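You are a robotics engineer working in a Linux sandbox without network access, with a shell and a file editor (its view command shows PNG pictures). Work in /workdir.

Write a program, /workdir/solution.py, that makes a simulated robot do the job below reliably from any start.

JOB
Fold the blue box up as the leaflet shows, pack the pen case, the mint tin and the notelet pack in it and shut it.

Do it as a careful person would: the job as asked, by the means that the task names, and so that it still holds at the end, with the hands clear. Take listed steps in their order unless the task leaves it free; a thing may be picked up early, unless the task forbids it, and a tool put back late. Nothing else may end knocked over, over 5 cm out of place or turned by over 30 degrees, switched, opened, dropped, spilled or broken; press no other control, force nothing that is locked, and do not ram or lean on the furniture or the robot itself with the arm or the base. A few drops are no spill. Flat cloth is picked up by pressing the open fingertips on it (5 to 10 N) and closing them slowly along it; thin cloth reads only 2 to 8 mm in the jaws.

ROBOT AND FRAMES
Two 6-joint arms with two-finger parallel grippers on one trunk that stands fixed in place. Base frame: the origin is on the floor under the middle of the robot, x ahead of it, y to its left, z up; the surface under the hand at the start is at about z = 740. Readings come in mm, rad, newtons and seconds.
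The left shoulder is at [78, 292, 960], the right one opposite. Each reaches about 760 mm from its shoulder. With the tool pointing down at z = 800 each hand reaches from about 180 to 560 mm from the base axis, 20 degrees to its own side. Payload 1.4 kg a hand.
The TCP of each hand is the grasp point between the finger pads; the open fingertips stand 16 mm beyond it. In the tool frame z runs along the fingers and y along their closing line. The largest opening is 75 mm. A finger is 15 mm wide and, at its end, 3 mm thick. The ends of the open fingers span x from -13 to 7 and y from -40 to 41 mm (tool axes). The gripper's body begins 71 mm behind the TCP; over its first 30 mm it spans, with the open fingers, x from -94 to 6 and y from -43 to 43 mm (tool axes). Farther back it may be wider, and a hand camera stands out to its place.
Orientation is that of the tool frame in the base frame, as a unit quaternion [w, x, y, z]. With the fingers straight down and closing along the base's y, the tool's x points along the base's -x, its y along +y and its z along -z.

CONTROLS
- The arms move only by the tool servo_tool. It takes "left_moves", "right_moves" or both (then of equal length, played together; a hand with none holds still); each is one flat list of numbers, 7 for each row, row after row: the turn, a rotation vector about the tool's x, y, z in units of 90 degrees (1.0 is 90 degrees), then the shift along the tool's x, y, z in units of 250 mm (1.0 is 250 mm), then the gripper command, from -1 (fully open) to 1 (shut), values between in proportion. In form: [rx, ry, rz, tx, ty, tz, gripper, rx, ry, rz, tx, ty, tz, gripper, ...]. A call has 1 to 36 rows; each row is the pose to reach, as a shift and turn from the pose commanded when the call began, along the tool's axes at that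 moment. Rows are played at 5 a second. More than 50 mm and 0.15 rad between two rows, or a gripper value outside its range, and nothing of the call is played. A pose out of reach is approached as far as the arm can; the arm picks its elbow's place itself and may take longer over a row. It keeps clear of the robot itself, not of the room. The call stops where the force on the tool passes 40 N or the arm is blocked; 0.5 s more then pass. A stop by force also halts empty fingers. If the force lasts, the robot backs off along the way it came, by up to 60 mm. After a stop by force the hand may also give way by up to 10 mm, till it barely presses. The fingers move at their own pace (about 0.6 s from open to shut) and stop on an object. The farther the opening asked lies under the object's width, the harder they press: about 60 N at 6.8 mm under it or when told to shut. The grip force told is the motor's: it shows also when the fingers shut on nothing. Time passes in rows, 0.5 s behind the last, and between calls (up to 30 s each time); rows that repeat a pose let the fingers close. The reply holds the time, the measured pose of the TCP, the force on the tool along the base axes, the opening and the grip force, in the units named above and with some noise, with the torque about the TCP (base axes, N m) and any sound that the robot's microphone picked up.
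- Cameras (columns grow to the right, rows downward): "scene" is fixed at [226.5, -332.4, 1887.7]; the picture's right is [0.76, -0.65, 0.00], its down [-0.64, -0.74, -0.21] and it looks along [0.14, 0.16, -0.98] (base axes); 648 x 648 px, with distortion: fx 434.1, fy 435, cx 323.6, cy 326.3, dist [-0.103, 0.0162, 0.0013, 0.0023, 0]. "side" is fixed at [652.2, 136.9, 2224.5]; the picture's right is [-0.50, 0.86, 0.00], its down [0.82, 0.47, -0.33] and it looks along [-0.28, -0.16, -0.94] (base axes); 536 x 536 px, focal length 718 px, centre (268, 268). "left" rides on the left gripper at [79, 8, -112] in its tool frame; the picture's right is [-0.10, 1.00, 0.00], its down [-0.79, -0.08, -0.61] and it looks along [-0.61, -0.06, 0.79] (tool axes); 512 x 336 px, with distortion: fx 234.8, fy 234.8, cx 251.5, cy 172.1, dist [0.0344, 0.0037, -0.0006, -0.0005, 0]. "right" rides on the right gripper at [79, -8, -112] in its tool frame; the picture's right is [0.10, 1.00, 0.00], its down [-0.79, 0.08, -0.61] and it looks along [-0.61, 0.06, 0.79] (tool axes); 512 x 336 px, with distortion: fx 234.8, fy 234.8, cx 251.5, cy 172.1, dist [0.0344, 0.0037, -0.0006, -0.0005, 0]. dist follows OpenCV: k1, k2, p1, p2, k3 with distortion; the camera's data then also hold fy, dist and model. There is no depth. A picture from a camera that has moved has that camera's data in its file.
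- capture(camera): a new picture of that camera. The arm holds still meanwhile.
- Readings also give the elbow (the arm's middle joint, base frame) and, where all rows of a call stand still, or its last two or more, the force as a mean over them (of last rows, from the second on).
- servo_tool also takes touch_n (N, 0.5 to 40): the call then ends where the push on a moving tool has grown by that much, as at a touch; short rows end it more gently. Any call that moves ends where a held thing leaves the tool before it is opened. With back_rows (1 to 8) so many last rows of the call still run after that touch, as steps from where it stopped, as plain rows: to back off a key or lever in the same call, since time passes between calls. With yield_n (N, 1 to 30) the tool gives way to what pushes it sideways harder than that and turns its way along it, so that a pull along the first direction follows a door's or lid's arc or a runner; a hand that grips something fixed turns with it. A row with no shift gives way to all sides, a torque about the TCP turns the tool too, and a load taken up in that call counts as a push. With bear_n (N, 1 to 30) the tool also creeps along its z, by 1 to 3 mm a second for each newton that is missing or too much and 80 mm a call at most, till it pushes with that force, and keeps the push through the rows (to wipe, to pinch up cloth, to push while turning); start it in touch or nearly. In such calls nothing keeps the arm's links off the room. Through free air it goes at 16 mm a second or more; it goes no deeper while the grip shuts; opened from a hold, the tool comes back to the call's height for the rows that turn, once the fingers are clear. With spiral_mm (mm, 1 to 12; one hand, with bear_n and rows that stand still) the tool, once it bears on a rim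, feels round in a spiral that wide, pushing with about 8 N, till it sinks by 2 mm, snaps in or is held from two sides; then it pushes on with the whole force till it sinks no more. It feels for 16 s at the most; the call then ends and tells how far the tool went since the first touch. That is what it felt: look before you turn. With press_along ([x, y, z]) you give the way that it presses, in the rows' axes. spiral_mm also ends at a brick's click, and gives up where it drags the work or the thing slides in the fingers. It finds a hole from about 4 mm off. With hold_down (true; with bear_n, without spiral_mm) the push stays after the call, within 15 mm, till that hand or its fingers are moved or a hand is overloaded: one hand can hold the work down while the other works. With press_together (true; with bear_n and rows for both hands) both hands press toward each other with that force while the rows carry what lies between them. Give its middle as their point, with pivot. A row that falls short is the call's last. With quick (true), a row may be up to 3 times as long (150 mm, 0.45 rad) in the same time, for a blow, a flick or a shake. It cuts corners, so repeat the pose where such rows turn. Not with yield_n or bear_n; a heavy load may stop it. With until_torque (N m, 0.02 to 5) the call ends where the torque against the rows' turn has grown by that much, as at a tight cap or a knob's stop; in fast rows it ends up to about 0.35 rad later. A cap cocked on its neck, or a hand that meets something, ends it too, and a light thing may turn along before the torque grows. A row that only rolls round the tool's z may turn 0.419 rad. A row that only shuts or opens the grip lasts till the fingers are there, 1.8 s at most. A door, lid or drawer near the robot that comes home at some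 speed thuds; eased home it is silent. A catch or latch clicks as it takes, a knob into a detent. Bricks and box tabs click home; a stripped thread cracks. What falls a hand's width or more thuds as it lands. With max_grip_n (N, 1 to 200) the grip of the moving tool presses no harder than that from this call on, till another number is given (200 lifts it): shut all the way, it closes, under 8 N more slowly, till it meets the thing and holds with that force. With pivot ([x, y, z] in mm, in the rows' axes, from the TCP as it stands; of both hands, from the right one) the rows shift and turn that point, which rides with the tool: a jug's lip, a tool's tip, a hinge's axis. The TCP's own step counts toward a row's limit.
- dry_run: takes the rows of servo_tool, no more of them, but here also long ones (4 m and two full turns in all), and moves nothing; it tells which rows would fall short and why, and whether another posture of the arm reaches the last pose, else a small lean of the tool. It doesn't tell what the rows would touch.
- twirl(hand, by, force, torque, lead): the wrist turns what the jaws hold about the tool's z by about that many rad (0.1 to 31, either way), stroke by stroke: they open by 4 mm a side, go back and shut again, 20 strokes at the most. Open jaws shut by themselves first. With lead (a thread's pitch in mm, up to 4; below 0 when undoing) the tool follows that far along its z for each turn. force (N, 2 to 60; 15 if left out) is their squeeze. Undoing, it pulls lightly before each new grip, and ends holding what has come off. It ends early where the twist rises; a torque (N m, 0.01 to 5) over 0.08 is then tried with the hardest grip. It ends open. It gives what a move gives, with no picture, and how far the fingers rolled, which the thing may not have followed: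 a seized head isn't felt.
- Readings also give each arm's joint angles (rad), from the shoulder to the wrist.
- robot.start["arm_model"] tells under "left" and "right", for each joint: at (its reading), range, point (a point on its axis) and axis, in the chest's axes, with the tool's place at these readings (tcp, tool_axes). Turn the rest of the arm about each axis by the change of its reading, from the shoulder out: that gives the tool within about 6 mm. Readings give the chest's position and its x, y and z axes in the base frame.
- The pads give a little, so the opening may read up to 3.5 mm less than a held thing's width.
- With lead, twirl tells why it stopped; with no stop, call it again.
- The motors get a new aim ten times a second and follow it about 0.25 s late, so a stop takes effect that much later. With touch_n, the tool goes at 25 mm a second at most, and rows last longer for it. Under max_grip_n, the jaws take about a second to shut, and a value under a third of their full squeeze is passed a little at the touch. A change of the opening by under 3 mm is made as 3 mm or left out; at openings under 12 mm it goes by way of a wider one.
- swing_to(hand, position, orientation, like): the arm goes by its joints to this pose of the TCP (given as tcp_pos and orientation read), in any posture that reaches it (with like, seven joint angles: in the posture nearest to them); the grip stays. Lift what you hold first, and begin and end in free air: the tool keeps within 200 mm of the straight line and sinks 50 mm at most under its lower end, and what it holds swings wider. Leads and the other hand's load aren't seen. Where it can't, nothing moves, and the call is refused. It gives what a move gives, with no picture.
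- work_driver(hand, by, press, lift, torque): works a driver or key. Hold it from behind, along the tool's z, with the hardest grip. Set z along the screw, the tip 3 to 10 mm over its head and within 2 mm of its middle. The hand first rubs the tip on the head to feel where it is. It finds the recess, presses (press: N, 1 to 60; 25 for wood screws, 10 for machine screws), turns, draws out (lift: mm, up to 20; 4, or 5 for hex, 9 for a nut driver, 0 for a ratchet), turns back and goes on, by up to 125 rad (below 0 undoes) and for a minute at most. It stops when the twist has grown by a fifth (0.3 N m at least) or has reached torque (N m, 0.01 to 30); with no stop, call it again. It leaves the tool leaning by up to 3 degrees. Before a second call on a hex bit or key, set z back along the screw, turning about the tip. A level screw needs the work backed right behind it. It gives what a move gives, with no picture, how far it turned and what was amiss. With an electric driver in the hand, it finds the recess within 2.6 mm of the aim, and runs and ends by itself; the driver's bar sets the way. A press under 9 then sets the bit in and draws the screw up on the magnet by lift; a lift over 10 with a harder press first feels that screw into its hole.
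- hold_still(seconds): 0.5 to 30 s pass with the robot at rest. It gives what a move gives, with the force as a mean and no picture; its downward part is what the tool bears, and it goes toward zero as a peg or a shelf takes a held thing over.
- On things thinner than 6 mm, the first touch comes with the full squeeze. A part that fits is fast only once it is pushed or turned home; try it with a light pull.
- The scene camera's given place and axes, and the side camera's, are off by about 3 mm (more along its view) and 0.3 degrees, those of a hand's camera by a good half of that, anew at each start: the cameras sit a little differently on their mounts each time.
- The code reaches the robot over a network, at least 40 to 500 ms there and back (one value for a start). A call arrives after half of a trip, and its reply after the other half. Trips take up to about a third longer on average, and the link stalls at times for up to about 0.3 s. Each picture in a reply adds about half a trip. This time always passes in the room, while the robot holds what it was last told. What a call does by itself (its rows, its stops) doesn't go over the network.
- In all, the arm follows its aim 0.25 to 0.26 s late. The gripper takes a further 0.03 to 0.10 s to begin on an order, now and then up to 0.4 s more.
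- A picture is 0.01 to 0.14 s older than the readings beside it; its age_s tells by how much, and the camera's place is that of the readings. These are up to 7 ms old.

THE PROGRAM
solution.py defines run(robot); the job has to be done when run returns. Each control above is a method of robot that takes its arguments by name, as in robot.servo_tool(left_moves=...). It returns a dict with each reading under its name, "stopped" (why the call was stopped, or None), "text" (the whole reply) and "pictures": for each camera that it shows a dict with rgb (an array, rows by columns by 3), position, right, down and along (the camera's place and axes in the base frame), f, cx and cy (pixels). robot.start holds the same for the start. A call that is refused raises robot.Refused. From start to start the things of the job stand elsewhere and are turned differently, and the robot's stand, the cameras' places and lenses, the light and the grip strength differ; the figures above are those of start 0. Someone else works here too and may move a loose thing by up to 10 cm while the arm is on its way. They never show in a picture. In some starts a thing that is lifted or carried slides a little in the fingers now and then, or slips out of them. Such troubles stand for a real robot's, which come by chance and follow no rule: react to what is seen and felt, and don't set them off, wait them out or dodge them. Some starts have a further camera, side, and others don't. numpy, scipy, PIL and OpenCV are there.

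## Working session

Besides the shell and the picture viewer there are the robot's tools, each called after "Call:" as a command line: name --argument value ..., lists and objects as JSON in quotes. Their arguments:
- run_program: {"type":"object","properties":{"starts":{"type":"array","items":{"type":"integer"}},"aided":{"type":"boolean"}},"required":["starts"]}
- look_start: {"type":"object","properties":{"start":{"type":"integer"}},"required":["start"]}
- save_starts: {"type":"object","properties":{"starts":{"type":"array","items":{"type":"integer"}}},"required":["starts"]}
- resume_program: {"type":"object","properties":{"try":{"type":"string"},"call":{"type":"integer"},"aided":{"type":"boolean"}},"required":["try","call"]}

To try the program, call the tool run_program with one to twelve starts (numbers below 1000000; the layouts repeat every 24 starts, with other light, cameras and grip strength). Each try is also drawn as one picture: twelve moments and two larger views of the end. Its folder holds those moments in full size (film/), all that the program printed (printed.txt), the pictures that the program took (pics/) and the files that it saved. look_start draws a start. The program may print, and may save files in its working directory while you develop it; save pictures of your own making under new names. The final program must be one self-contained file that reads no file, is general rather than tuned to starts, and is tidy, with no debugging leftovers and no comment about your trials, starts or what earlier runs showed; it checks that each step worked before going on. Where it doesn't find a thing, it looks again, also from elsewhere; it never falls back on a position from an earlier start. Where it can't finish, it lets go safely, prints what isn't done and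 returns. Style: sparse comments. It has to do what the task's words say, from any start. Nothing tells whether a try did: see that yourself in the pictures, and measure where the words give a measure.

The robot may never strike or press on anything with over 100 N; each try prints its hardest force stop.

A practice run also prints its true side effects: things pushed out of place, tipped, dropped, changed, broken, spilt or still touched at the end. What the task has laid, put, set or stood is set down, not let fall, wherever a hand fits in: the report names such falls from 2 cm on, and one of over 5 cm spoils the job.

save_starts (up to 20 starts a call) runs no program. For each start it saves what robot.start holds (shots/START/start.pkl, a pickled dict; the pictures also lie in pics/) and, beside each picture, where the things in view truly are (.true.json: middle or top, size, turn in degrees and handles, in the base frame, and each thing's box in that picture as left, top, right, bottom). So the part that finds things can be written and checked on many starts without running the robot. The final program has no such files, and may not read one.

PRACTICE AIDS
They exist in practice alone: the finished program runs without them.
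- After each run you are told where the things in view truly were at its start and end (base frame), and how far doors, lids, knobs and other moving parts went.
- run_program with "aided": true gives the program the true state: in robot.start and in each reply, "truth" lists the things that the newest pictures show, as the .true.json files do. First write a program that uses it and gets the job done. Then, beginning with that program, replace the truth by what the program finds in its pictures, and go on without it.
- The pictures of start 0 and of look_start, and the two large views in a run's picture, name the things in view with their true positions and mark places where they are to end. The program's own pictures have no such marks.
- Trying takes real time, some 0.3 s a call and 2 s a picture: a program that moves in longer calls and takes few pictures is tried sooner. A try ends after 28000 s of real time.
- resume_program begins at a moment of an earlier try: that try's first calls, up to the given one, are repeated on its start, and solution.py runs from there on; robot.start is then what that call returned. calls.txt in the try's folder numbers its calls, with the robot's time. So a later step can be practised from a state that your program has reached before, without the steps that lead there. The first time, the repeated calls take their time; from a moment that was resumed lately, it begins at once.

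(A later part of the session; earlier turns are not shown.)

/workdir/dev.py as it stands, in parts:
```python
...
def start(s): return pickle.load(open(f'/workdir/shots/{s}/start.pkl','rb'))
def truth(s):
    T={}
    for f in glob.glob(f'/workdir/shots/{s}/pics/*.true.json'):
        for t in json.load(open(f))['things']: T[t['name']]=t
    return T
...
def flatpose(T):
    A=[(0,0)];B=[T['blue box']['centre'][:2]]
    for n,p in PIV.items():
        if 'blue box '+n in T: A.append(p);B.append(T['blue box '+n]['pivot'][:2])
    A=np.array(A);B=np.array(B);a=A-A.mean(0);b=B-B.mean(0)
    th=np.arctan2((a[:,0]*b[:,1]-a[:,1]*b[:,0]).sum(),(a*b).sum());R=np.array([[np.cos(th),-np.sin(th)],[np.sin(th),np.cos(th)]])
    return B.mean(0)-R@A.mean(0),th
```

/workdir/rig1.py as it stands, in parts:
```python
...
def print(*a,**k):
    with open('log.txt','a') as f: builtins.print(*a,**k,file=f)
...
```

```bash
cd /workdir; for f in e12 e19 e21 e22 e23 e24 e26 e29 e30; do echo "=== $f"; cat old/$f.py; done; ls; ls runs | tail -20
```

```text
=== e12
def run(robot):
    g=Dev(robot,resume=('021_start0',216))
    hold(g,'left',[0,-125],tool(-Y+0.5*X,25),15)
    ear2(g,'right',1,1,2,88,3); ear2(g,'right',1,1,48)
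    unhold(g,'left'); hold(g,'right',[0,125],tool(Y,30),15)
    ear2(g,'left',-1,-1,70); ear2(g,'left',1,-1,2)
    unhold(g,'right'); g.park('right'); h='left'
    hinge=np.array([0,-143,1.5])
    raise_flap(g,h,hinge,-Y,50,X,15,d=16); g.see('side')
=== e19
def run(robot):
    g=Dev(robot,resume=('022_start0',266)); h='left'; R0=tool(X,15); sy=np.sign(R0[1,1])
    def A(f,w,v=-122,dz=0,F=0,cmd=None): return g.at([10,v,3+dz],turn(-X,f)@R0,w if cmd is None else cmd,[6,sy*w/2,16],-F*Z)
    g.go(h,A(-2,75,-126,dz=8),step=25,max_grip_n=11)
    g.go(h,A(-2,75,-126,dz=-1),A(-2,75,-126,F=27),step=6)
    g.go(h,A(-2,66,-126,F=27,cmd=0),rest=2); g.rep(h,'shut'); w=g.width(h)
    g.go(h,A(33,w-6,-126,F=24,cmd=0),swing=4); g.reply=g.robot.hold_still(seconds=6); g.rep(h,'tilted'); g.see(h); w=g.width(h)
    g.go(h,A(33,w,-126,F=12,cmd=0),A(30,75,-126,F=12),A(30,75,-126),A(10,75,-140,25)); g.see(h)
    hold(g,'right',[0,55],tool(Y,35),22); g.see(h)
    def B(v,z,t,w,F=np.zeros(3),cmd=None): return g.at([20,v,z],turn(X,t)@R0,w if cmd is None else cmd,[6,-sy*w/2,16],F)
    g.go(h,B(-205,30,50,40),B(-205,5,50,40)); g.rep(h); g.see(h)
    def S(t,r,tilt,w,f,cmd=None):
        c,s=np.cos(rad(t)),np.sin(rad(t)); return B(-91.6-r*c-1.5*s,1.5+r*s-1.5*c,tilt,w,f*np.array([0,s,c]),cmd)
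    g.go(h,B(-180,5,50,40),step=8); g.rep(h); g.see('right')
    g.go(h,S(15,66,50,40,2),step=8); g.rep(h); g.see('right')
    g.go(h,S(38,64,50,40,3),step=8); g.rep(h); g.see('right')
    g.go(h,S(65,64,25,40,3),S(90,62,0,40,4),step=8); g.rep(h); g.see('right')
    g.go(h,S(90,62,0,3,4,0),rest=2,max_grip_n=200); g.rep(h); g.see('right')
    g.go(h,B(-91,63,-15,3,Y-15*Z,0)); g.rep(h); g.see('right')
    unhold(g,'right'); g.park('right'); g.see(h)
    for t in(25,40,55,65):
        g.go(h,B(-93+13*np.sin(rad(t)),49.5+14*np.cos(rad(t)),-t,3,-25*Z,0),swing=4); g.rep(h,t); g.see(h)
    g.robot.hold_still(seconds=4); g.see(h,'side')
=== e21
def run(robot):
    g=Dev(robot,resume=('030_start0',321)); h='left'; R0=tool(X,15); sy=np.sign(R0[1,1])
    def B(v,z,t,w,F=np.zeros(3),cmd=None): return g.at([20,v,z],turn(X,t)@R0,w if cmd is None else cmd,[6,-sy*w/2,16],F)
    g.go(h,B(-93,38,65,75,4*Y),B(-93,38,65,42,4*Y),step=6)
    for z,t,w,f,fy in((38,56,42,2,5),(38,40,38,5,5),(38,22,35,8,4),(36,0,30,8,4),(24,0,30,8,4),(14,0,30,6,4)):
        g.go(h,B(-93,z,t,w,fy*Y-f*Z),step=6); g.rep(h,(z,t,w)); g.see('right')
    g.go(h,B(-93,14,0,10,2*Y-3*Z,0),rest=2,max_grip_n=22); g.rep(h,'shut'); g.see('right')
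    g.go(h,B(-93,14,0,10,-3*Z,0),rest=2,max_grip_n=200); g.rep(h,'shut'); g.see('right')
    g.go(h,B(-93,14,0,10),B(-103,14,0,30),rest=2); g.go(h,B(-103,100,0,30)); g.see('right',h)
=== e22
def run(robot):
    g=Dev(robot,resume=('031_start0',338)); h='left'; R0=tool(X,15); sy=np.sign(R0[1,1])
    def B(v,z,t,w,F=np.zeros(3),cmd=None): return g.at([20,v,z],turn(X,t)@R0,w if cmd is None else cmd,[6,-sy*w/2,16],F)
    g.go(h,B(-93,14,0,26,2*Y-5*Z),B(-93,5,0,28,2*Y-10*Z),step=5,rest=1); g.rep(h); g.see('right')
    g.go(h,B(-93,5,0,12,-10*Z,0),rest=3); g.rep(h); g.see('right')
    for t,f in((-8,5),(0,-5),(6,-8),(-8,0),(0,-8),(0,10),(-15,10)):
        g.go(h,B(-93,6,t,10,-f*Z,0),rest=1); g.rep(h,(t,f)); g.see('right')
    g.go(h,B(-93,6,0,10,-3*Z,0),B(-93,6,0,12),rest=2); g.rep(h); g.see('right')
    g.go(h,B(-103,14,0,30),rest=2); g.go(h,B(-103,100,0,30)); g.see('right',h)
=== e23
def F(x,y,yaw,z=740,pitch=0): return Frame(np.array([x,y,z]),turn(Z,yaw)).hinged([0,-93,0],X,pitch)
def run(robot):
    g=Dev(robot,resume=('032_start0',362)); h='left'
    unhold(g,'right'); g.park('right'); g.see(h)
    P=lambda z,F=0:g.at([0,-88+0.15*F,z],tool(-Y,0),0,TIP,-F*Z)
    g.travel(h,P(75)); g.go(h,P(54)); g.rep(h)
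    for f in(8,16,24,32):
        g.go(h,P(51,f),step=5); g.rep(h,f); g.see(h)
    g.go(h,P(51),P(80)); g.see(h)
    f=Frame(g.o,g.B); g.travel(h,grab(f,34,80)); g.go(h,grab(f,34),grab(f),rest=2,step=20)
    c=(410,40,175); f=F(*c)
    g.go(h,grab(f),step=20); g.see(h); g.go(h,grab(F(*c,pitch=15)),swing=3); g.rep(h); g.see('right','side')
    def S(f,bw,l,t,v=305): 
        R=F(*c).R@turn(-X,t)@tool(X,10); return Aim(lidframe(f,bw,l).point([0,v,0]),R,75,np.array([6,np.sign(R[2,1])*-37.5,16]))
    g.travel('right',S(F(*c,pitch=5),0,0,50,385).but(90*Z)); g.go('right',S(F(*c,pitch=5),0,0,50,385).but(width=0),S(F(*c,pitch=5),0,0,50).but(width=0),step=25); g.see('right','side')
    g.move({'left':[grab(f,F=-4*Z)],'right':[S(f,15,0,50).but(width=0)]},swing=3); g.see('right')
    for bw,l,t in((35,5,50),(60,10,45),(80,14,45),(90,16,45)):
        g.go('right',S(f,bw,l,t).but(width=0,at=TIP),step=25); g.rep('right'); g.see('side')
    g.robot.hold_still(seconds=6)
    g.go('right',*[S(f,bw,l,45).but(width=0,at=TIP) for bw,l in((70,8),(50,0),(40,0))],S(f,40,0,45,390).but(width=0,at=TIP),step=25); g.see('right','side')
    f=F(420,130,145); g.go(h,grab(f),step=20,swing=4); g.go(h,grab(f,F=-6*Z)); g.see(h,'right','side')
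    bw,l=g.ang.get('BW',50),g.ang.get('L',0); f=Frame(g.o,g.B)
    if 'p' in vars(robot): bw=50; f=F(420,130,145)
    for s in(1,-1):
        W=lambda a,w,b=0:wingaim(f,bw,l,s,a,w,b)
        g.travel('right',W(0,36,100),max_grip_n=30); g.go('right',W(0,36),W(0,0),rest=2,step=25); g.rep('right'); g.see('right')
        g.go('right',*[W(a,0) for a in np.linspace(0,125,7)]); g.robot.hold_still(seconds=6); g.rep('right'); g.see('right')
        g.go('right',W(100,0),W(72,0),W(72,24),rest=2); g.go('right',W(72,24,100),step=25); g.see('right')
=== e24
def F(x,y,yaw,z=740,pitch=0): return Frame(np.array([x,y,z]),turn(Z,yaw)).hinged([0,-93,0],X,pitch)
def run(robot):
    g=Dev(robot,resume=('033_start0',384)); h='left'
    c=(410,40,175); f=F(*c)
    def S(f,bw,l,t,v=305): 
        R=F(*c).R@turn(-X,t)@tool(X,10); return Aim(lidframe(f,bw,l).point([0,v,0]),R,75,np.array([6,np.sign(R[2,1])*-37.5,16]))
    g.travel('right',S(F(*c,pitch=8),0,0,50,410).but(90*Z)); g.go('right',S(F(*c,pitch=8),0,0,50,410),S(F(*c,pitch=10),0,0,50),step=25); g.see('right','side')
    g.move({'left':[grab(f,F=-4*Z)],'right':[S(f,15,0,50)]},swing=3); g.see('right')
    for bw,l,t in((35,5,50),(60,10,45),(80,10,40),(90,10,35)):
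        g.go('right',S(f,bw,l,t),step=25); g.rep('right'); g.see('side')
    g.robot.hold_still(seconds=6)
    g.go('right',*[S(f,bw,l,45) for bw,l in((70,8),(50,0),(40,0))],S(f,40,0,45,390),step=25); g.see('right','side')
    f=F(420,130,145); g.go(h,grab(f),step=20,swing=4); g.go(h,grab(f,F=-6*Z)); g.see(h,'right','side','scene')
    bw,l=g.ang.get('BW',50),g.ang.get('L',0); f=Frame(g.o,g.B)
    if not 40<bw<60: bw=50
    if 'p' in vars(robot): bw=50; f=F(420,130,145)
    for s in(1,-1):
        W=lambda a,w,b=0:wingaim(f,bw,l,s,a,w,b)
        g.travel('right',W(0,36,100),max_grip_n=30); g.go('right',W(0,36),W(0,0),rest=2,step=25); g.rep('right'); g.see('right')
        g.go('right',*[W(a,0) for a in np.linspace(0,125,7)]); g.robot.hold_still(seconds=6); g.rep('right'); g.see('right')
        g.go('right',W(100,0),W(72,0),W(72,24),rest=2); g.go('right',W(72,24,100),step=25); g.see('right')
=== e26
def F(x,y,yaw,z=740,pitch=0): return Frame(np.array([x,y,z]),turn(Z,yaw)).hinged([0,-93,0],X,pitch)
def run(robot):
    g=Dev(robot,resume=('034_start0',398)); h='left'; mock='p' in vars(robot)
    c=(410,40,175); f=F(*c)
    def S(f,bw,l,t,v=305): 
        R=F(*c).R@turn(-X,t)@tool(X,10); return Aim(lidframe(f,bw,l).point([0,v,0]),R,75,np.array([6,np.sign(R[2,1])*-37.5,16]))
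    g.go('right',S(f,90,28,25),step=15); g.rep('right'); g.robot.hold_still(seconds=8); g.see('right','side','scene')
    g.go('right',*[S(f,bw,l,40) for bw,l in((90,5),(70,0),(48,0))],S(f,48,0,40,385),step=25); g.see('right','side','scene')
    f=F(440,120,148); g.go(h,grab(f),step=20,swing=4); g.go(h,grab(f,F=-6*Z)); g.see(h,'right','side','scene')
    bw,l=g.ang.get('BW',50),g.ang.get('L',0)
    if not 40<bw<60: bw=50
    if not mock: f=Frame(g.o,g.B)
    for s in(1,-1):
        W=lambda a,w,b=0:wingaim(f,bw,l,s,a,w,b,-8)
        g.travel('right',W(0,40,92),max_grip_n=30); g.go('right',W(0,40),W(0,0),rest=2,step=25); g.rep('right'); g.see('right')
        g.go('right',*[W(a,0) for a in np.linspace(0,125,7)]); g.robot.hold_still(seconds=6); g.rep('right'); g.see('right')
        g.go('right',W(100,0),W(72,0),W(72,24),rest=2); g.go('right',W(72,24,92),step=25); g.see('right')
    f=F(400,10,178); g.move({h:[grab(f)],'right':[wingaim(f,bw,l,-1,40,44,100,8)]},step=20,swing=4); g.go(h,grab(f,F=-6*Z)); g.see(h)
    if not mock: f=Frame(g.o,g.B)
    g.travel('right',flapaim(f,bw,l,0,50,65)); g.go('right',flapaim(f,bw,l,0,50,12),flapaim(f,bw,l,0,0,12),rest=2,step=25); g.rep('right'); g.see('right')
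    g.go('right',*[flapaim(f,b,l,a,0,12) for b,l,a in((50,l,50),(45,0,90),(36,-4,120))],step=20); g.robot.hold_still(seconds=6); g.rep('right'); g.see('right','side')
    g.go('right',flapaim(f,45,0,90,0,12),flapaim(f,bw,l,70,0,12),flapaim(f,bw,l,70,24,12),rest=2,step=20); g.go('right',flapaim(f,bw,l,70,24,52)); g.see('right','side')
    g.go('right',flapaim(f,bw,l,30,24,60),flapaim(f,bw,l,-10,24,70)); g.see('right','side','scene')
=== e29
def run(robot):
    g=Dev(robot,resume=('036_start0',413)); h='left'; mock='p' in vars(robot)
    f=F(450,125,147); g.go(h,grab(f,F=-6*Z)); g.see(h)
    bw,l=42,7
    if not mock: f=Frame(g.o,g.B)
    for s in(1,-1):
        W=lambda a,w,b=0:wingaim(f,bw,l,s,a,w,0,-18).but(lidframe(f,bw,l).R@Y*b)
        g.travel('right',W(0,40,88),max_grip_n=30); g.go('right',W(0,40),W(0,0),rest=2,step=25); g.rep('right'); g.see('right')
        g.go('right',*[W(a,0) for a in np.linspace(0,153,7)]); g.robot.hold_still(seconds=8); g.rep('right'); g.see('right')
        g.go('right',W(120,0),W(88,0),W(88,24),rest=2); g.go('right',W(88,24,88),step=25); g.see('right')
    f=F(400,10,178); g.move({h:[grab(f)],'right':[wingaim(f,bw,l,-1,40,44,95,8)]},step=20,swing=4); g.go(h,grab(f,F=-6*Z)); g.see(h)
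    if not mock: f=Frame(g.o,g.B)
    g.travel('right',flapaim(f,bw,l,0,50,65)); g.go('right',flapaim(f,bw,l,0,50,12),flapaim(f,bw,l,0,0,12),rest=2,step=25); g.rep('right'); g.see('right')
    g.go('right',*[flapaim(f,b,l,a,0,12) for b,l,a in((45,l,50),(30,-2,100),(18,-7,151))],step=20); g.robot.hold_still(seconds=8); g.rep('right'); g.see('right','side')
    g.go('right',flapaim(f,25,0,110,0,12),flapaim(f,30,3,87,0,12),flapaim(f,30,3,87,24,12),rest=2,step=20); g.go('right',flapaim(f,30,3,87,24,58)); g.see('right','side')
    g.go('right',flapaim(f,30,3,30,24,70),flapaim(f,30,3,0,24,70)); g.see('right','side','scene')
=== e30
def run(robot):
    g=Dev(robot,resume=('039_start0',451)); h='left'; r='right'; mock='p' in vars(robot)
    f=Frame(g.o,g.B)
    def S(f,bw,l,t,v=297,w=75,p=0,u=10):
        L=lidframe(f,bw,l); return Aim(L.point([u,v,0]),f.R@turn(-X,t)@tool(X,15),w,np.array([6,-w/2,16]),L.R@Z*p)
    g.go(r,S(f,30,7,35,365,0),S(f,10,4,45,345,0),S(f,12,4,60,305,0),S(f,38,7,58,297,0),step=25)
    f=F(400,0,178)
    g.move({h:[grab(f,F=-4*Z)],r:[S(f,60,10,55,290,0)]},step=20); g.see(h)
    f=Frame(g.o,g.B) if not mock else f
    g.go(r,S(f,80,12,50,280,0,1),S(f,90,15,45,270,0,2),S(f,90,32,45,260,0,2),step=20); g.rep(r); g.see(r,'side')
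    f=Frame(g.o,g.B) if not mock else f
    def B(v,z,t,w,F=np.zeros(3)): return f.aim([15,v,z],turn(X,t)@tool(X,15),w,[6,w/2,16],F)
    g.go(h,B(-93,14,0,10),B(-93,14,0,18,Y),B(-93,14,0,18,Y),B(-93,40,10,20,Y),B(-93,42,50,20,Y),step=10); g.rep(h); g.see(r,h,'side')
    for l in(45,60):
        g.go(r,S(f,90,l,40,260-(l-30)/4,0,2),step=12); g.rep(r,l); g.see(r,h,'side')
    f=Frame(g.o,g.B) if not mock else f
    g.go(h,B(-135,50,50,30),B(-150,120,40,70),fork(f,90,52,50,25,36,u=-20),fork(f,90,66,60,25,32,u=-20,force=-2*Z),step=15); g.rep(h); g.see(r,h,'side')
    g.go(r,S(f,90,45,40,250,0)); g.see(r,h,'side')
    f=Frame(g.o,g.B) if not mock else f
    K=lambda v,z,F=0:f.aim([-20,v,z],turn(-X,45)@tool(X,15),0,[6,0,16],-F*Y)
    g.go(r,K(125,110),K(115,30),K(96,30,1),step=20); g.rep(r)
    g.move({h:[fork(f,90,68,108,25,27,u=-20,force=4*Y)],r:[K(95,30,3)]},step=5,swing=4,rest=2); g.rep(h); g.rep(r); g.see(r,h,'side')
    g.go(h,fork(f,90,82,105,25,27,u=-20,force=4*Y-3*Z),step=5); g.rep(h); g.see(r,h,'side')
    g.move({h:[fork(f,90,83,60,25,10,u=-20,force=-4*Z)],r:[K(95,30,1)]},step=5,swing=4); g.rep(h); g.see(r,h,'side')
    g.go(h,fork(f,90,90,0,15,-10,u=-20,force=-12*Z),step=5); g.rep(h); g.robot.hold_still(seconds=8); g.see(r,h,'side')
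    g.go(h,fork(f,90,90,0,15,-10,u=-20),fork(f,90,90,0,15,-10,u=-20,back=80),step=15); g.go(r,K(130,60)); g.see(r,h,'side'); g.robot.hold_still(seconds=20); g.see(r,h,'side')
aid.py
b.sh
cal.pkl
cal.py
cal2.py
cal3.py
cal4.py
core.py
dev.py
dv.py
fing.py
fit2.py
fitcol.py
flat.py
geo.py
kid.py
kin0.py
l.sh
l0.py
lib0.py
mock.py
mos.py
old
ov.py
p1.py
p2.py
p3.py
p4.py
pics
q1.py
q2.py
q3.py
q4.py
rig1.py
runs
s1.py
s2.py
shots
solution.py
stack.npy
stack.py
start0
t1.py
t2.py
t3.py
tab.py
v
029_start0
030_start0
031_start0
032_start0
033_start0
034_start0
035_start0
036_start0
037_start0
038_start0
039_start0
040_start0
041_start0
041_start17
041_start20
041_start23
042_start17
042_start20
042_start23
042_start9
```

View /workdir/start0/pics/000_scene.png

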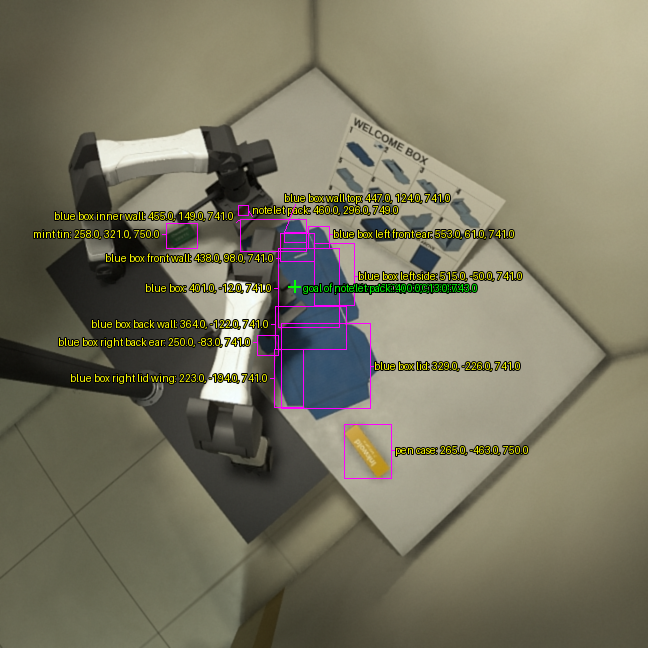

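```bash
cd /workdir && ls runs/040_start0 runs/040_start0/film runs/042_start9; cat runs/040_start0/log.txt | cut -c1-220; cat dev.py | head -60; cat b.sh l.sh; ls v | tail -30
```

```text
runs/040_start0:
calls.txt
film
film.png
log.txt
pics
printed.txt
solution.py
states.pkl

runs/040_start0/film:
00_837s.png
01_837s.png
02_883s.png
03_883s.png
04_883s.png
05_930s.png
06_930s.png
07_980s.png
08_980s.png
09_980s.png
10_1003s.png
11_1003s.png

runs/042_start9:
calls.txt
data.pkl
film
film.png
log.txt
pics
printed.txt
solution.py
   SEE 454  [403.3   9.1] 178.2 tilt 0 L=11
455  r at [ 10.5  21.2 155.4] lag [ 0.5 -7.9  3. ] rot [-1.7  0.5  1.1] F [0.6 2.  2.7] M [  1 -40  70] w 0.0 27.3
   SEE 457  [403.4   9. ] 178.3 tilt 0 BW=90 L=32
458  l at [ 14.7 -93.6  43.3] lag [-0.3 -0.6  1.3] rot [-0.6  0.2 -0.3] F [-0.9 -0.5  1.2] M [-120  -14   30] w 18.9 0.1
   SEE 461  [404.    9.6] 178.0 tilt 0 RBE=90
462 45 r at [ 11.2   1.6 134.9] lag [ 0.7 -9.2  1.8] rot [-1.7  0.2  1. ] F [1.7 2.6 0.7] M [-51  18   0] w 0.0 27.1
   SEE 465  [404.    9.4] 178.0 tilt 0 L=45
466 60 r at [ 10.8 -12.  108.8] lag [ 0.2 -7.1  1.5] rot [-1.1 -0.   0.6] F [-2.1  0.2  1.8] M [ 32 -49  80] w 0.0 27.8
   SEE 469  [404.    8.6] 178.0 tilt 0 L=59
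470  l at [-19.2 -43.1 106.1] lag [ 0.8 -0.  -5. ] rot [-0.8 -0.5  0.1] F [-4.8  1.8  0.4] M [-48 -52  40] w 50.6 0.4
   SEE 473  [403.8   9.8] 178.2 tilt 0 L=67
   SEE 477  [403.8   9.8] 178.2 tilt 0 
478  r at [-20.9  87.9  30.5] lag [-0.9 -8.1  0.5] rot [-1.1 -0.   0.5] F [1.3 1.1 1.7] M [-10 -10  90] w 0.0 27.3
479  l at [-19.4 -36.5 113.9] lag [0.6 8.6 7.5] rot [ 1.1  0.1 -0.9] F [-1.8  0.3  1.7] M [-148  -65   40] w 33.0 0.6
479  r at [-20.7  85.4  30.2] lag [-0.7 -9.6  0.2] rot [-1.2  0.1  0.7] F [0.  1.8 1.3] M [0 0 0] w 0.0 27.5
   SEE 482  [404.4  16.2] 178.3 tilt 0 BW=88 L=65 LBE=90 LF=124
483  l at [-17.9 -42.8  71. ] lag [ 1.8  5.5 -0.6] rot [-0.5  0.2 -0.9] F [-1.6 -0.8  2. ] M [ -9 -30 -30] w 33.3 1.7
   SEE 486  [404.1  16.3] 178.1 tilt 0 L=82
487  l at [-14.7 -54.2  61.1] lag [ 5.1 -5.5 -8. ] rot [-0.8 -0.9 -0.1] F [ 0.1 -0.4 -0.4] M [110  14  10] w 33.0 0.3
   SEE 490  [401.1  18.8] 179.4 tilt 0 BW=90 L=85 LF=94
491  l at [-13.  -71.5  41.7] lag [ 11.2 -14.4  -9.3] rot [-2.5 -2.7 -0. ] F [ 4.1 -4.4  9.6] M [ 50  -9 -20] w 4.8 0.2
   SEE 495  [399.6  17.6] 179.7 tilt 0 BW=89 L=93 LF=87
   SEE 500  [400.6  17.6] 179.7 tilt 0 BW=87 L=92
   SEE 504  [400.6  17.6] 179.7 tilt 0 
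import pickle, json, glob, numpy as np, cv2
def project(c,P):
    d=np.asarray(P,float)-c['position']
    z=d@np.asarray(c['along']); x=d@np.asarray(c['right'])/z; y=d@np.asarray(c['down'])/z
    if c.get('dist') is not None:
        k1,k2,p1,p2,k3=c['dist']; r=x*x+y*y; g=1+r*(k1+r*(k2+r*k3))
        x,y=x*g+2*p1*x*y+p2*(r+2*x*x), y*g+p1*(r+2*y*y)+2*p2*x*y
    return np.stack([c['f']*x+c['cx'],c.get('fy',c['f'])*y+c['cy']],-1)
def ray(c,p):
    K=np.array([[c['f'],0,c['cx']],[0,c.get('fy',c['f']),c['cy']],[0,0,1]])
    q=cv2.undistortPoints(np.array(p,float).reshape(-1,1,2),K,np.array(c.get('dist',np.zeros(5)),float)).reshape(2)
    d=q[0]*np.array(c['right'])+q[1]*np.array(c['down'])+np.array(c['along']); return d/np.linalg.norm(d)
def tri(obs):
    A=np.zeros((3,3));b=np.zeros(3)
    for c,p in obs:
        d=ray(c,p);M=np.eye(3)-np.outer(d,d);A+=M;b+=M@c['position']
    return np.linalg.solve(A,b)
def start(s): return pickle.load(open(f'/workdir/shots/{s}/start.pkl','rb'))
def truth(s):
    T={}
    for f in glob.glob(f'/workdir/shots/{s}/pics/*.true.json'):
        for t in json.load(open(f))['things']: T[t['name']]=t
    return T
def load(p):
    c=json.load(open(p.replace('.png','.json'))); c={k:(np.array(v) if isinstance(v,list) else v) for k,v in c.items()}; c['rgb']=cv2.imread(p)[:,:,::-1].copy(); return c
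def rect(c,o,u,v,w,h):
    i,j=np.meshgrid(np.arange(w),np.arange(h))
    P=np.asarray(o,float)+i[...,None]*np.asarray(u,float)+j[...,None]*np.asarray(v,float)
    m=project(c,P).astype(np.float32)
    return cv2.remap(c['rgb'],m[...,0],m[...,1],cv2.INTER_CUBIC)
PIV={'back wall':(0,91.6),'front wall':(0,-91.6),'inner wall':(0,-146.5),'left back ear':(-121.2,88.3),'left front ear':(-121.2,-88.3),'left lid wing':(-92.1,226.3),'left side':(-96.5,0),'lid':(0,139.6),'lid flap':(0,312.7),'right back ear':(121.2,88.3),'right front ear':(121.2,-88.3),'right lid wing':(92.1,226.3),'right side':(96.5,0),'wall top':(0,-139.6)}
def flatpose(T):
    A=[(0,0)];B=[T['blue box']['centre'][:2]]
    for n,p in PIV.items():
        if 'blue box '+n in T: A.append(p);B.append(T['blue box '+n]['pivot'][:2])
    A=np.array(A);B=np.array(B);a=A-A.mean(0);b=B-B.mean(0)
    th=np.arctan2((a[:,0]*b[:,1]-a[:,1]*b[:,0]).sum(),(a*b).sum());R=np.array([[np.cos(th),-np.sin(th)],[np.sin(th),np.cos(th)]])
    return B.mean(0)-R@A.mean(0),th
#!/bin/bash
cat core.py aid.py s1.py s2.py $1 > solution.py && python3 mock.py ${2:-0}
#!/bin/bash
d=$(ls -d /workdir/runs/* | tail -1); echo $d; cat $d/log.txt
a.png
ov0.png
ov1.png
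```

View /workdir/runs/040_start0/film.png

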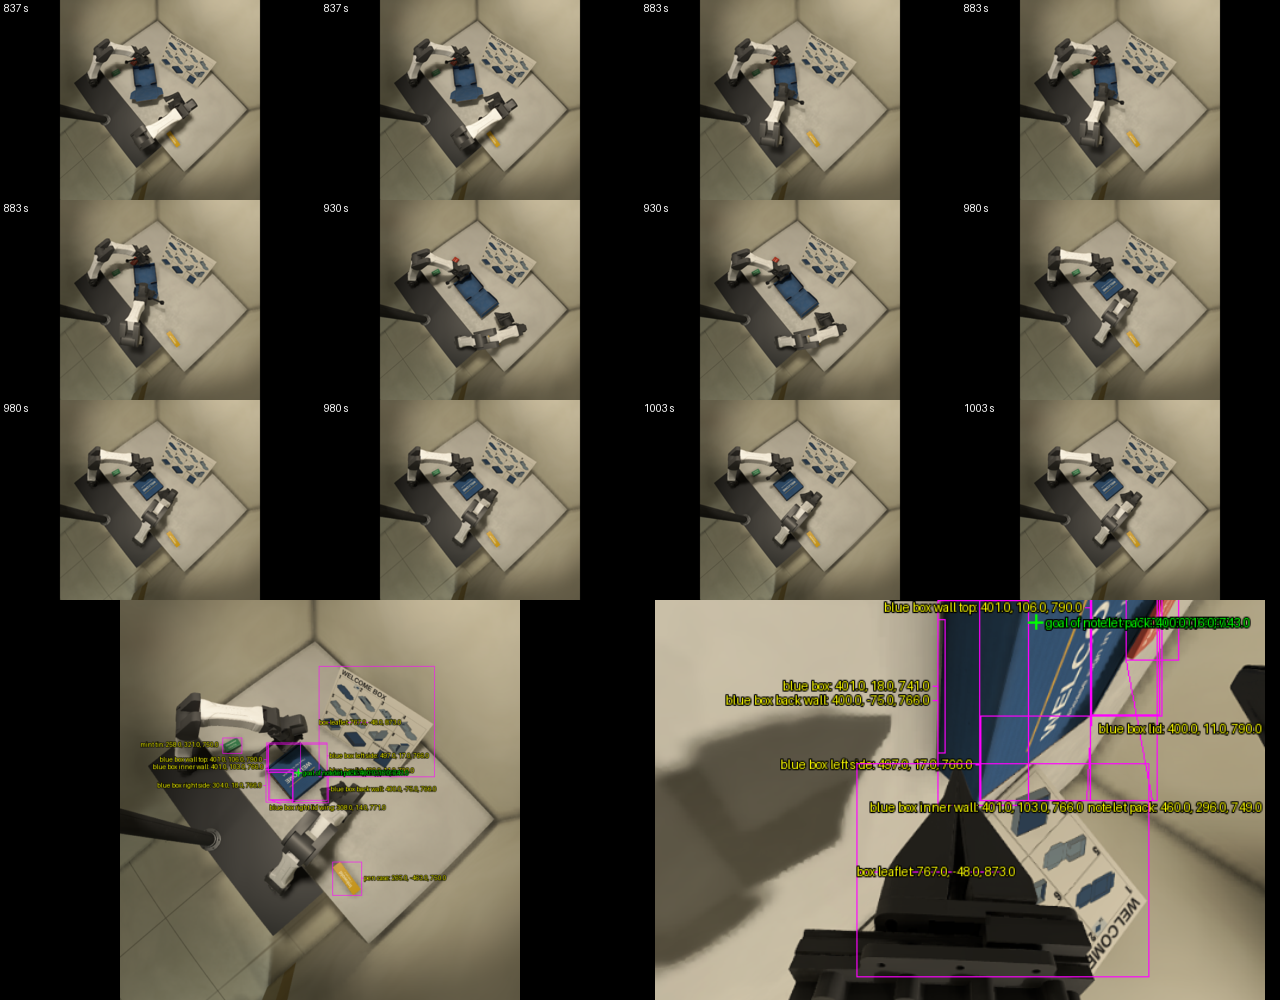

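```bash
cd /workdir && cat q4.py | head -80; python3 - <<'E'
import dev,numpy as np
for n in range(24):
    T=dev.truth(n); o,th=dev.flatpose(T)
    print(n,np.round(o),round(np.degrees(th)%360),[(k[:3],[round(v) for v in T[k]['centre'][:2]],round(T[k]['yaw'])) for k in('pen case','mint tin','notelet pack') if k in T], 'side' in dev.start(n)['pictures'])
E
```

```text
from q2 import *
def show(name,e):
    e=e.reshape(len(yaws),len(xs),len(ys)); print(name.ljust(14)+'|'.join(('%d'%a).center(len(ys)) for a in yaws[1:8]))
    for i,x in list(enumerate(xs))[::-1][2:-1]:
        print(x,'|'.join(''.join('.' if v<0 else str(min(9,int(v/2))) for v in e[k,i,::-1]) for k in range(8)))
E=[]
for s in(1,-1):
    for e,h in((1,'right'),(-1,'left')):
        opt=list(product((1,-1),(-15,0,12,30)))
        E.append(np.array([ease(h,[ear(s,e,t,f,l) for t in np.linspace(30,149,7)]) for f,l in opt]).max(0))
show('ears',np.min(E,0))
def lid(bw,l,f=HOME): return f.hinged(np.array([0,91.6,1.5]),X,bw).hinged(np.array([0,139.6,1.5]),X,l)
G_=ease('left',[A([20,-88.2,14],tool(X,15),0)])
def wing(s,a,lean,back=0,bw=42,l=7):
    R=np.array([-s*X,np.cross(-Y,-s*X),-Y]).T@turn(Y,-lean)
    return lid(bw,l).hinged(np.array([s*92.1,0,1.5]),-s*Y,a).aim([s*110,278+back,1.5],R,0)
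for s in(1,-1):
    o=np.array([ease('right',[wing(s,a,l) for a in np.linspace(30,153,6)]+[wing(s,a,l,60) for a in(30,88)]) for l in(-30,-18,-5)]); print((o>4).mean(1)*100)
    show('wing %d'%s,np.minimum(o.max(0),G_))
def flap(bw,l,a,u,lean,r=12): return lid(bw,l).hinged(np.array([0,312.7,1.5]),X,a-90).aim([u,312.7,1.5+r],tool(X,lean),0)
o=np.array([ease('right',[flap(*p,u,l) for p in((42,7,0),(45,7,50),(35,0,100),(25,-3,132))]+[flap(42,7,0,u,l,60)]) for u in(0,40) for l in(15,30)]); print((o>4).mean(1)*100); show('flap',np.minimum(o.max(0),G_))
def S(bw,l,t,v): return Aim(lid(bw,l).point([10,v,0]),turn(-X,t)@tool(X,15),0,PAD)
def fork(l,fl,a,b,u=-20):
    L=lid(90,l); P=L.point([u,312.7-a,0]); Q=L.hinged(np.array([0,312.7,1.5]),X,fl).point([u,312.7+b,0]); d=P-Q
    return Aim(P,turn(X,deg(np.arctan2(d[2],d[1])))@tool(X,15),norm(d),np.array([6,-norm(d)/2,16]))
show('close',np.minimum(ease('right',[S(10,4,45,345),S(12,4,60,305),S(90,15,45,270),S(90,60,40,252),Aim(np.array([-20,96,30.]),turn(-X,45)@tool(X,15),0,PAD)]),ease('left',[fork(52,50,25,36),fork(68,108,25,27),fork(82,105,25,27),A([15,-93,42],turn(X,50)@tool(X,15),0)])))
0 [401. -12.] 161 [('pen', [265, -463], 86), ('min', [258, 321], -10), ('not', [460, 296], -165)] True
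1 [388.  49.] 188 [('pen', [549, -341], 39), ('min', [608, 300], 78), ('not', [484, 392], 128)] True
2 [400.  22.] 190 [('pen', [242, -396], -67), ('min', [248, 429], 47), ('not', [367, 357], -66)] True
3 [390.  -7.] 212 [('pen', [391, -467], 2), ('min', [556, 240], 49), ('not', [567, 367], -87)] True
4 [423. -95.] 155 [('pen', [474, -534], -158), ('min', [572, 274], -122), ('not', [457, 200], 160)] True
5 [517. 112.] 159 [('pen', [464, -366], 134), ('min', [541, 385], 83), ('not', [374, 408], -35)] True
6 [394.  24.] 161 [('pen', [469, -428], -168), ('min', [255, 281], -18), ('not', [546, 353], -132)] True
7 [425. -87.] 168 [('pen', [434, -548], -135), ('min', [307, 336], 86), ('not', [422, 164], 11)] True
8 [351. -58.] 169 [('pen', [472, -530], 20), ('min', [452, 183], 99), ('not', [306, 255], -45)] True
9 [ 490. -140.] 352 [('pen', [364, -404], -27), ('min', [471, 363], 0), ('not', [483, 280], 98)] True
10 [ 388. -163.] 358 [('pen', [312, -443], 175), ('min', [451, 451], -70), ('not', [189, 62], -164)] True
11 [ 401. -122.] 152 [('pen', [530, -421], 157), ('min', [262, 185], -32), ('not', [503, 173], -79)] True
12 [480. 158.] 151 [('pen', [509, -360], -5), ('min', [693, 402], 58), ('not', [437, 451], -62)] False
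13 [423. -59.] 187 [('pen', [368, -504], -171), ('min', [483, 285], 78), ('not', [363, 291], 121)] True
14 [409.  78.] 187 [('pen', [553, -381], 26), ('min', [667, 364], 72), ('not', [354, 324], 27)] True
15 [481. 164.] 148 [('pen', [481, -278], -156), ('min', [681, 423], 132), ('not', [459, 441], -1)] True
16 [ 447. -133.] 32 [('pen', [448, -433], 77), ('min', [518, 213], 27), ('not', [564, 364], 61)] True
17 [431. 209.] 198 [('pen', [435, -248], 139), ('min', [533, 453], -69), ('not', [428, 473], 175)] True
18 [369. -93.] 217 [('pen', [395, -486], -167), ('min', [533, 162], 63), ('not', [486, 274], -108)] True
19 [343. -84.] 173 [('pen', [283, -526], 29), ('min', [402, 199], 169), ('not', [232, 238], 29)] False
20 [264.  14.] 179 [('pen', [342, -526], -137), ('min', [400, 295], 35), ('not', [258, 317], -81)] True
21 [380.  84.] 165 [('pen', [489, -388], 53), ('min', [587, 263], 92), ('not', [354, 365], 161)] True
22 [409. 120.] 174 [('pen', [337, -337], 70), ('min', [261, 372], -102), ('not', [405, 409], -178)] True
23 [441. -51.] 168 [('pen', [441, -552], -26), ('min', [522, 250], 53), ('not', [296, 157], -139)] True
```

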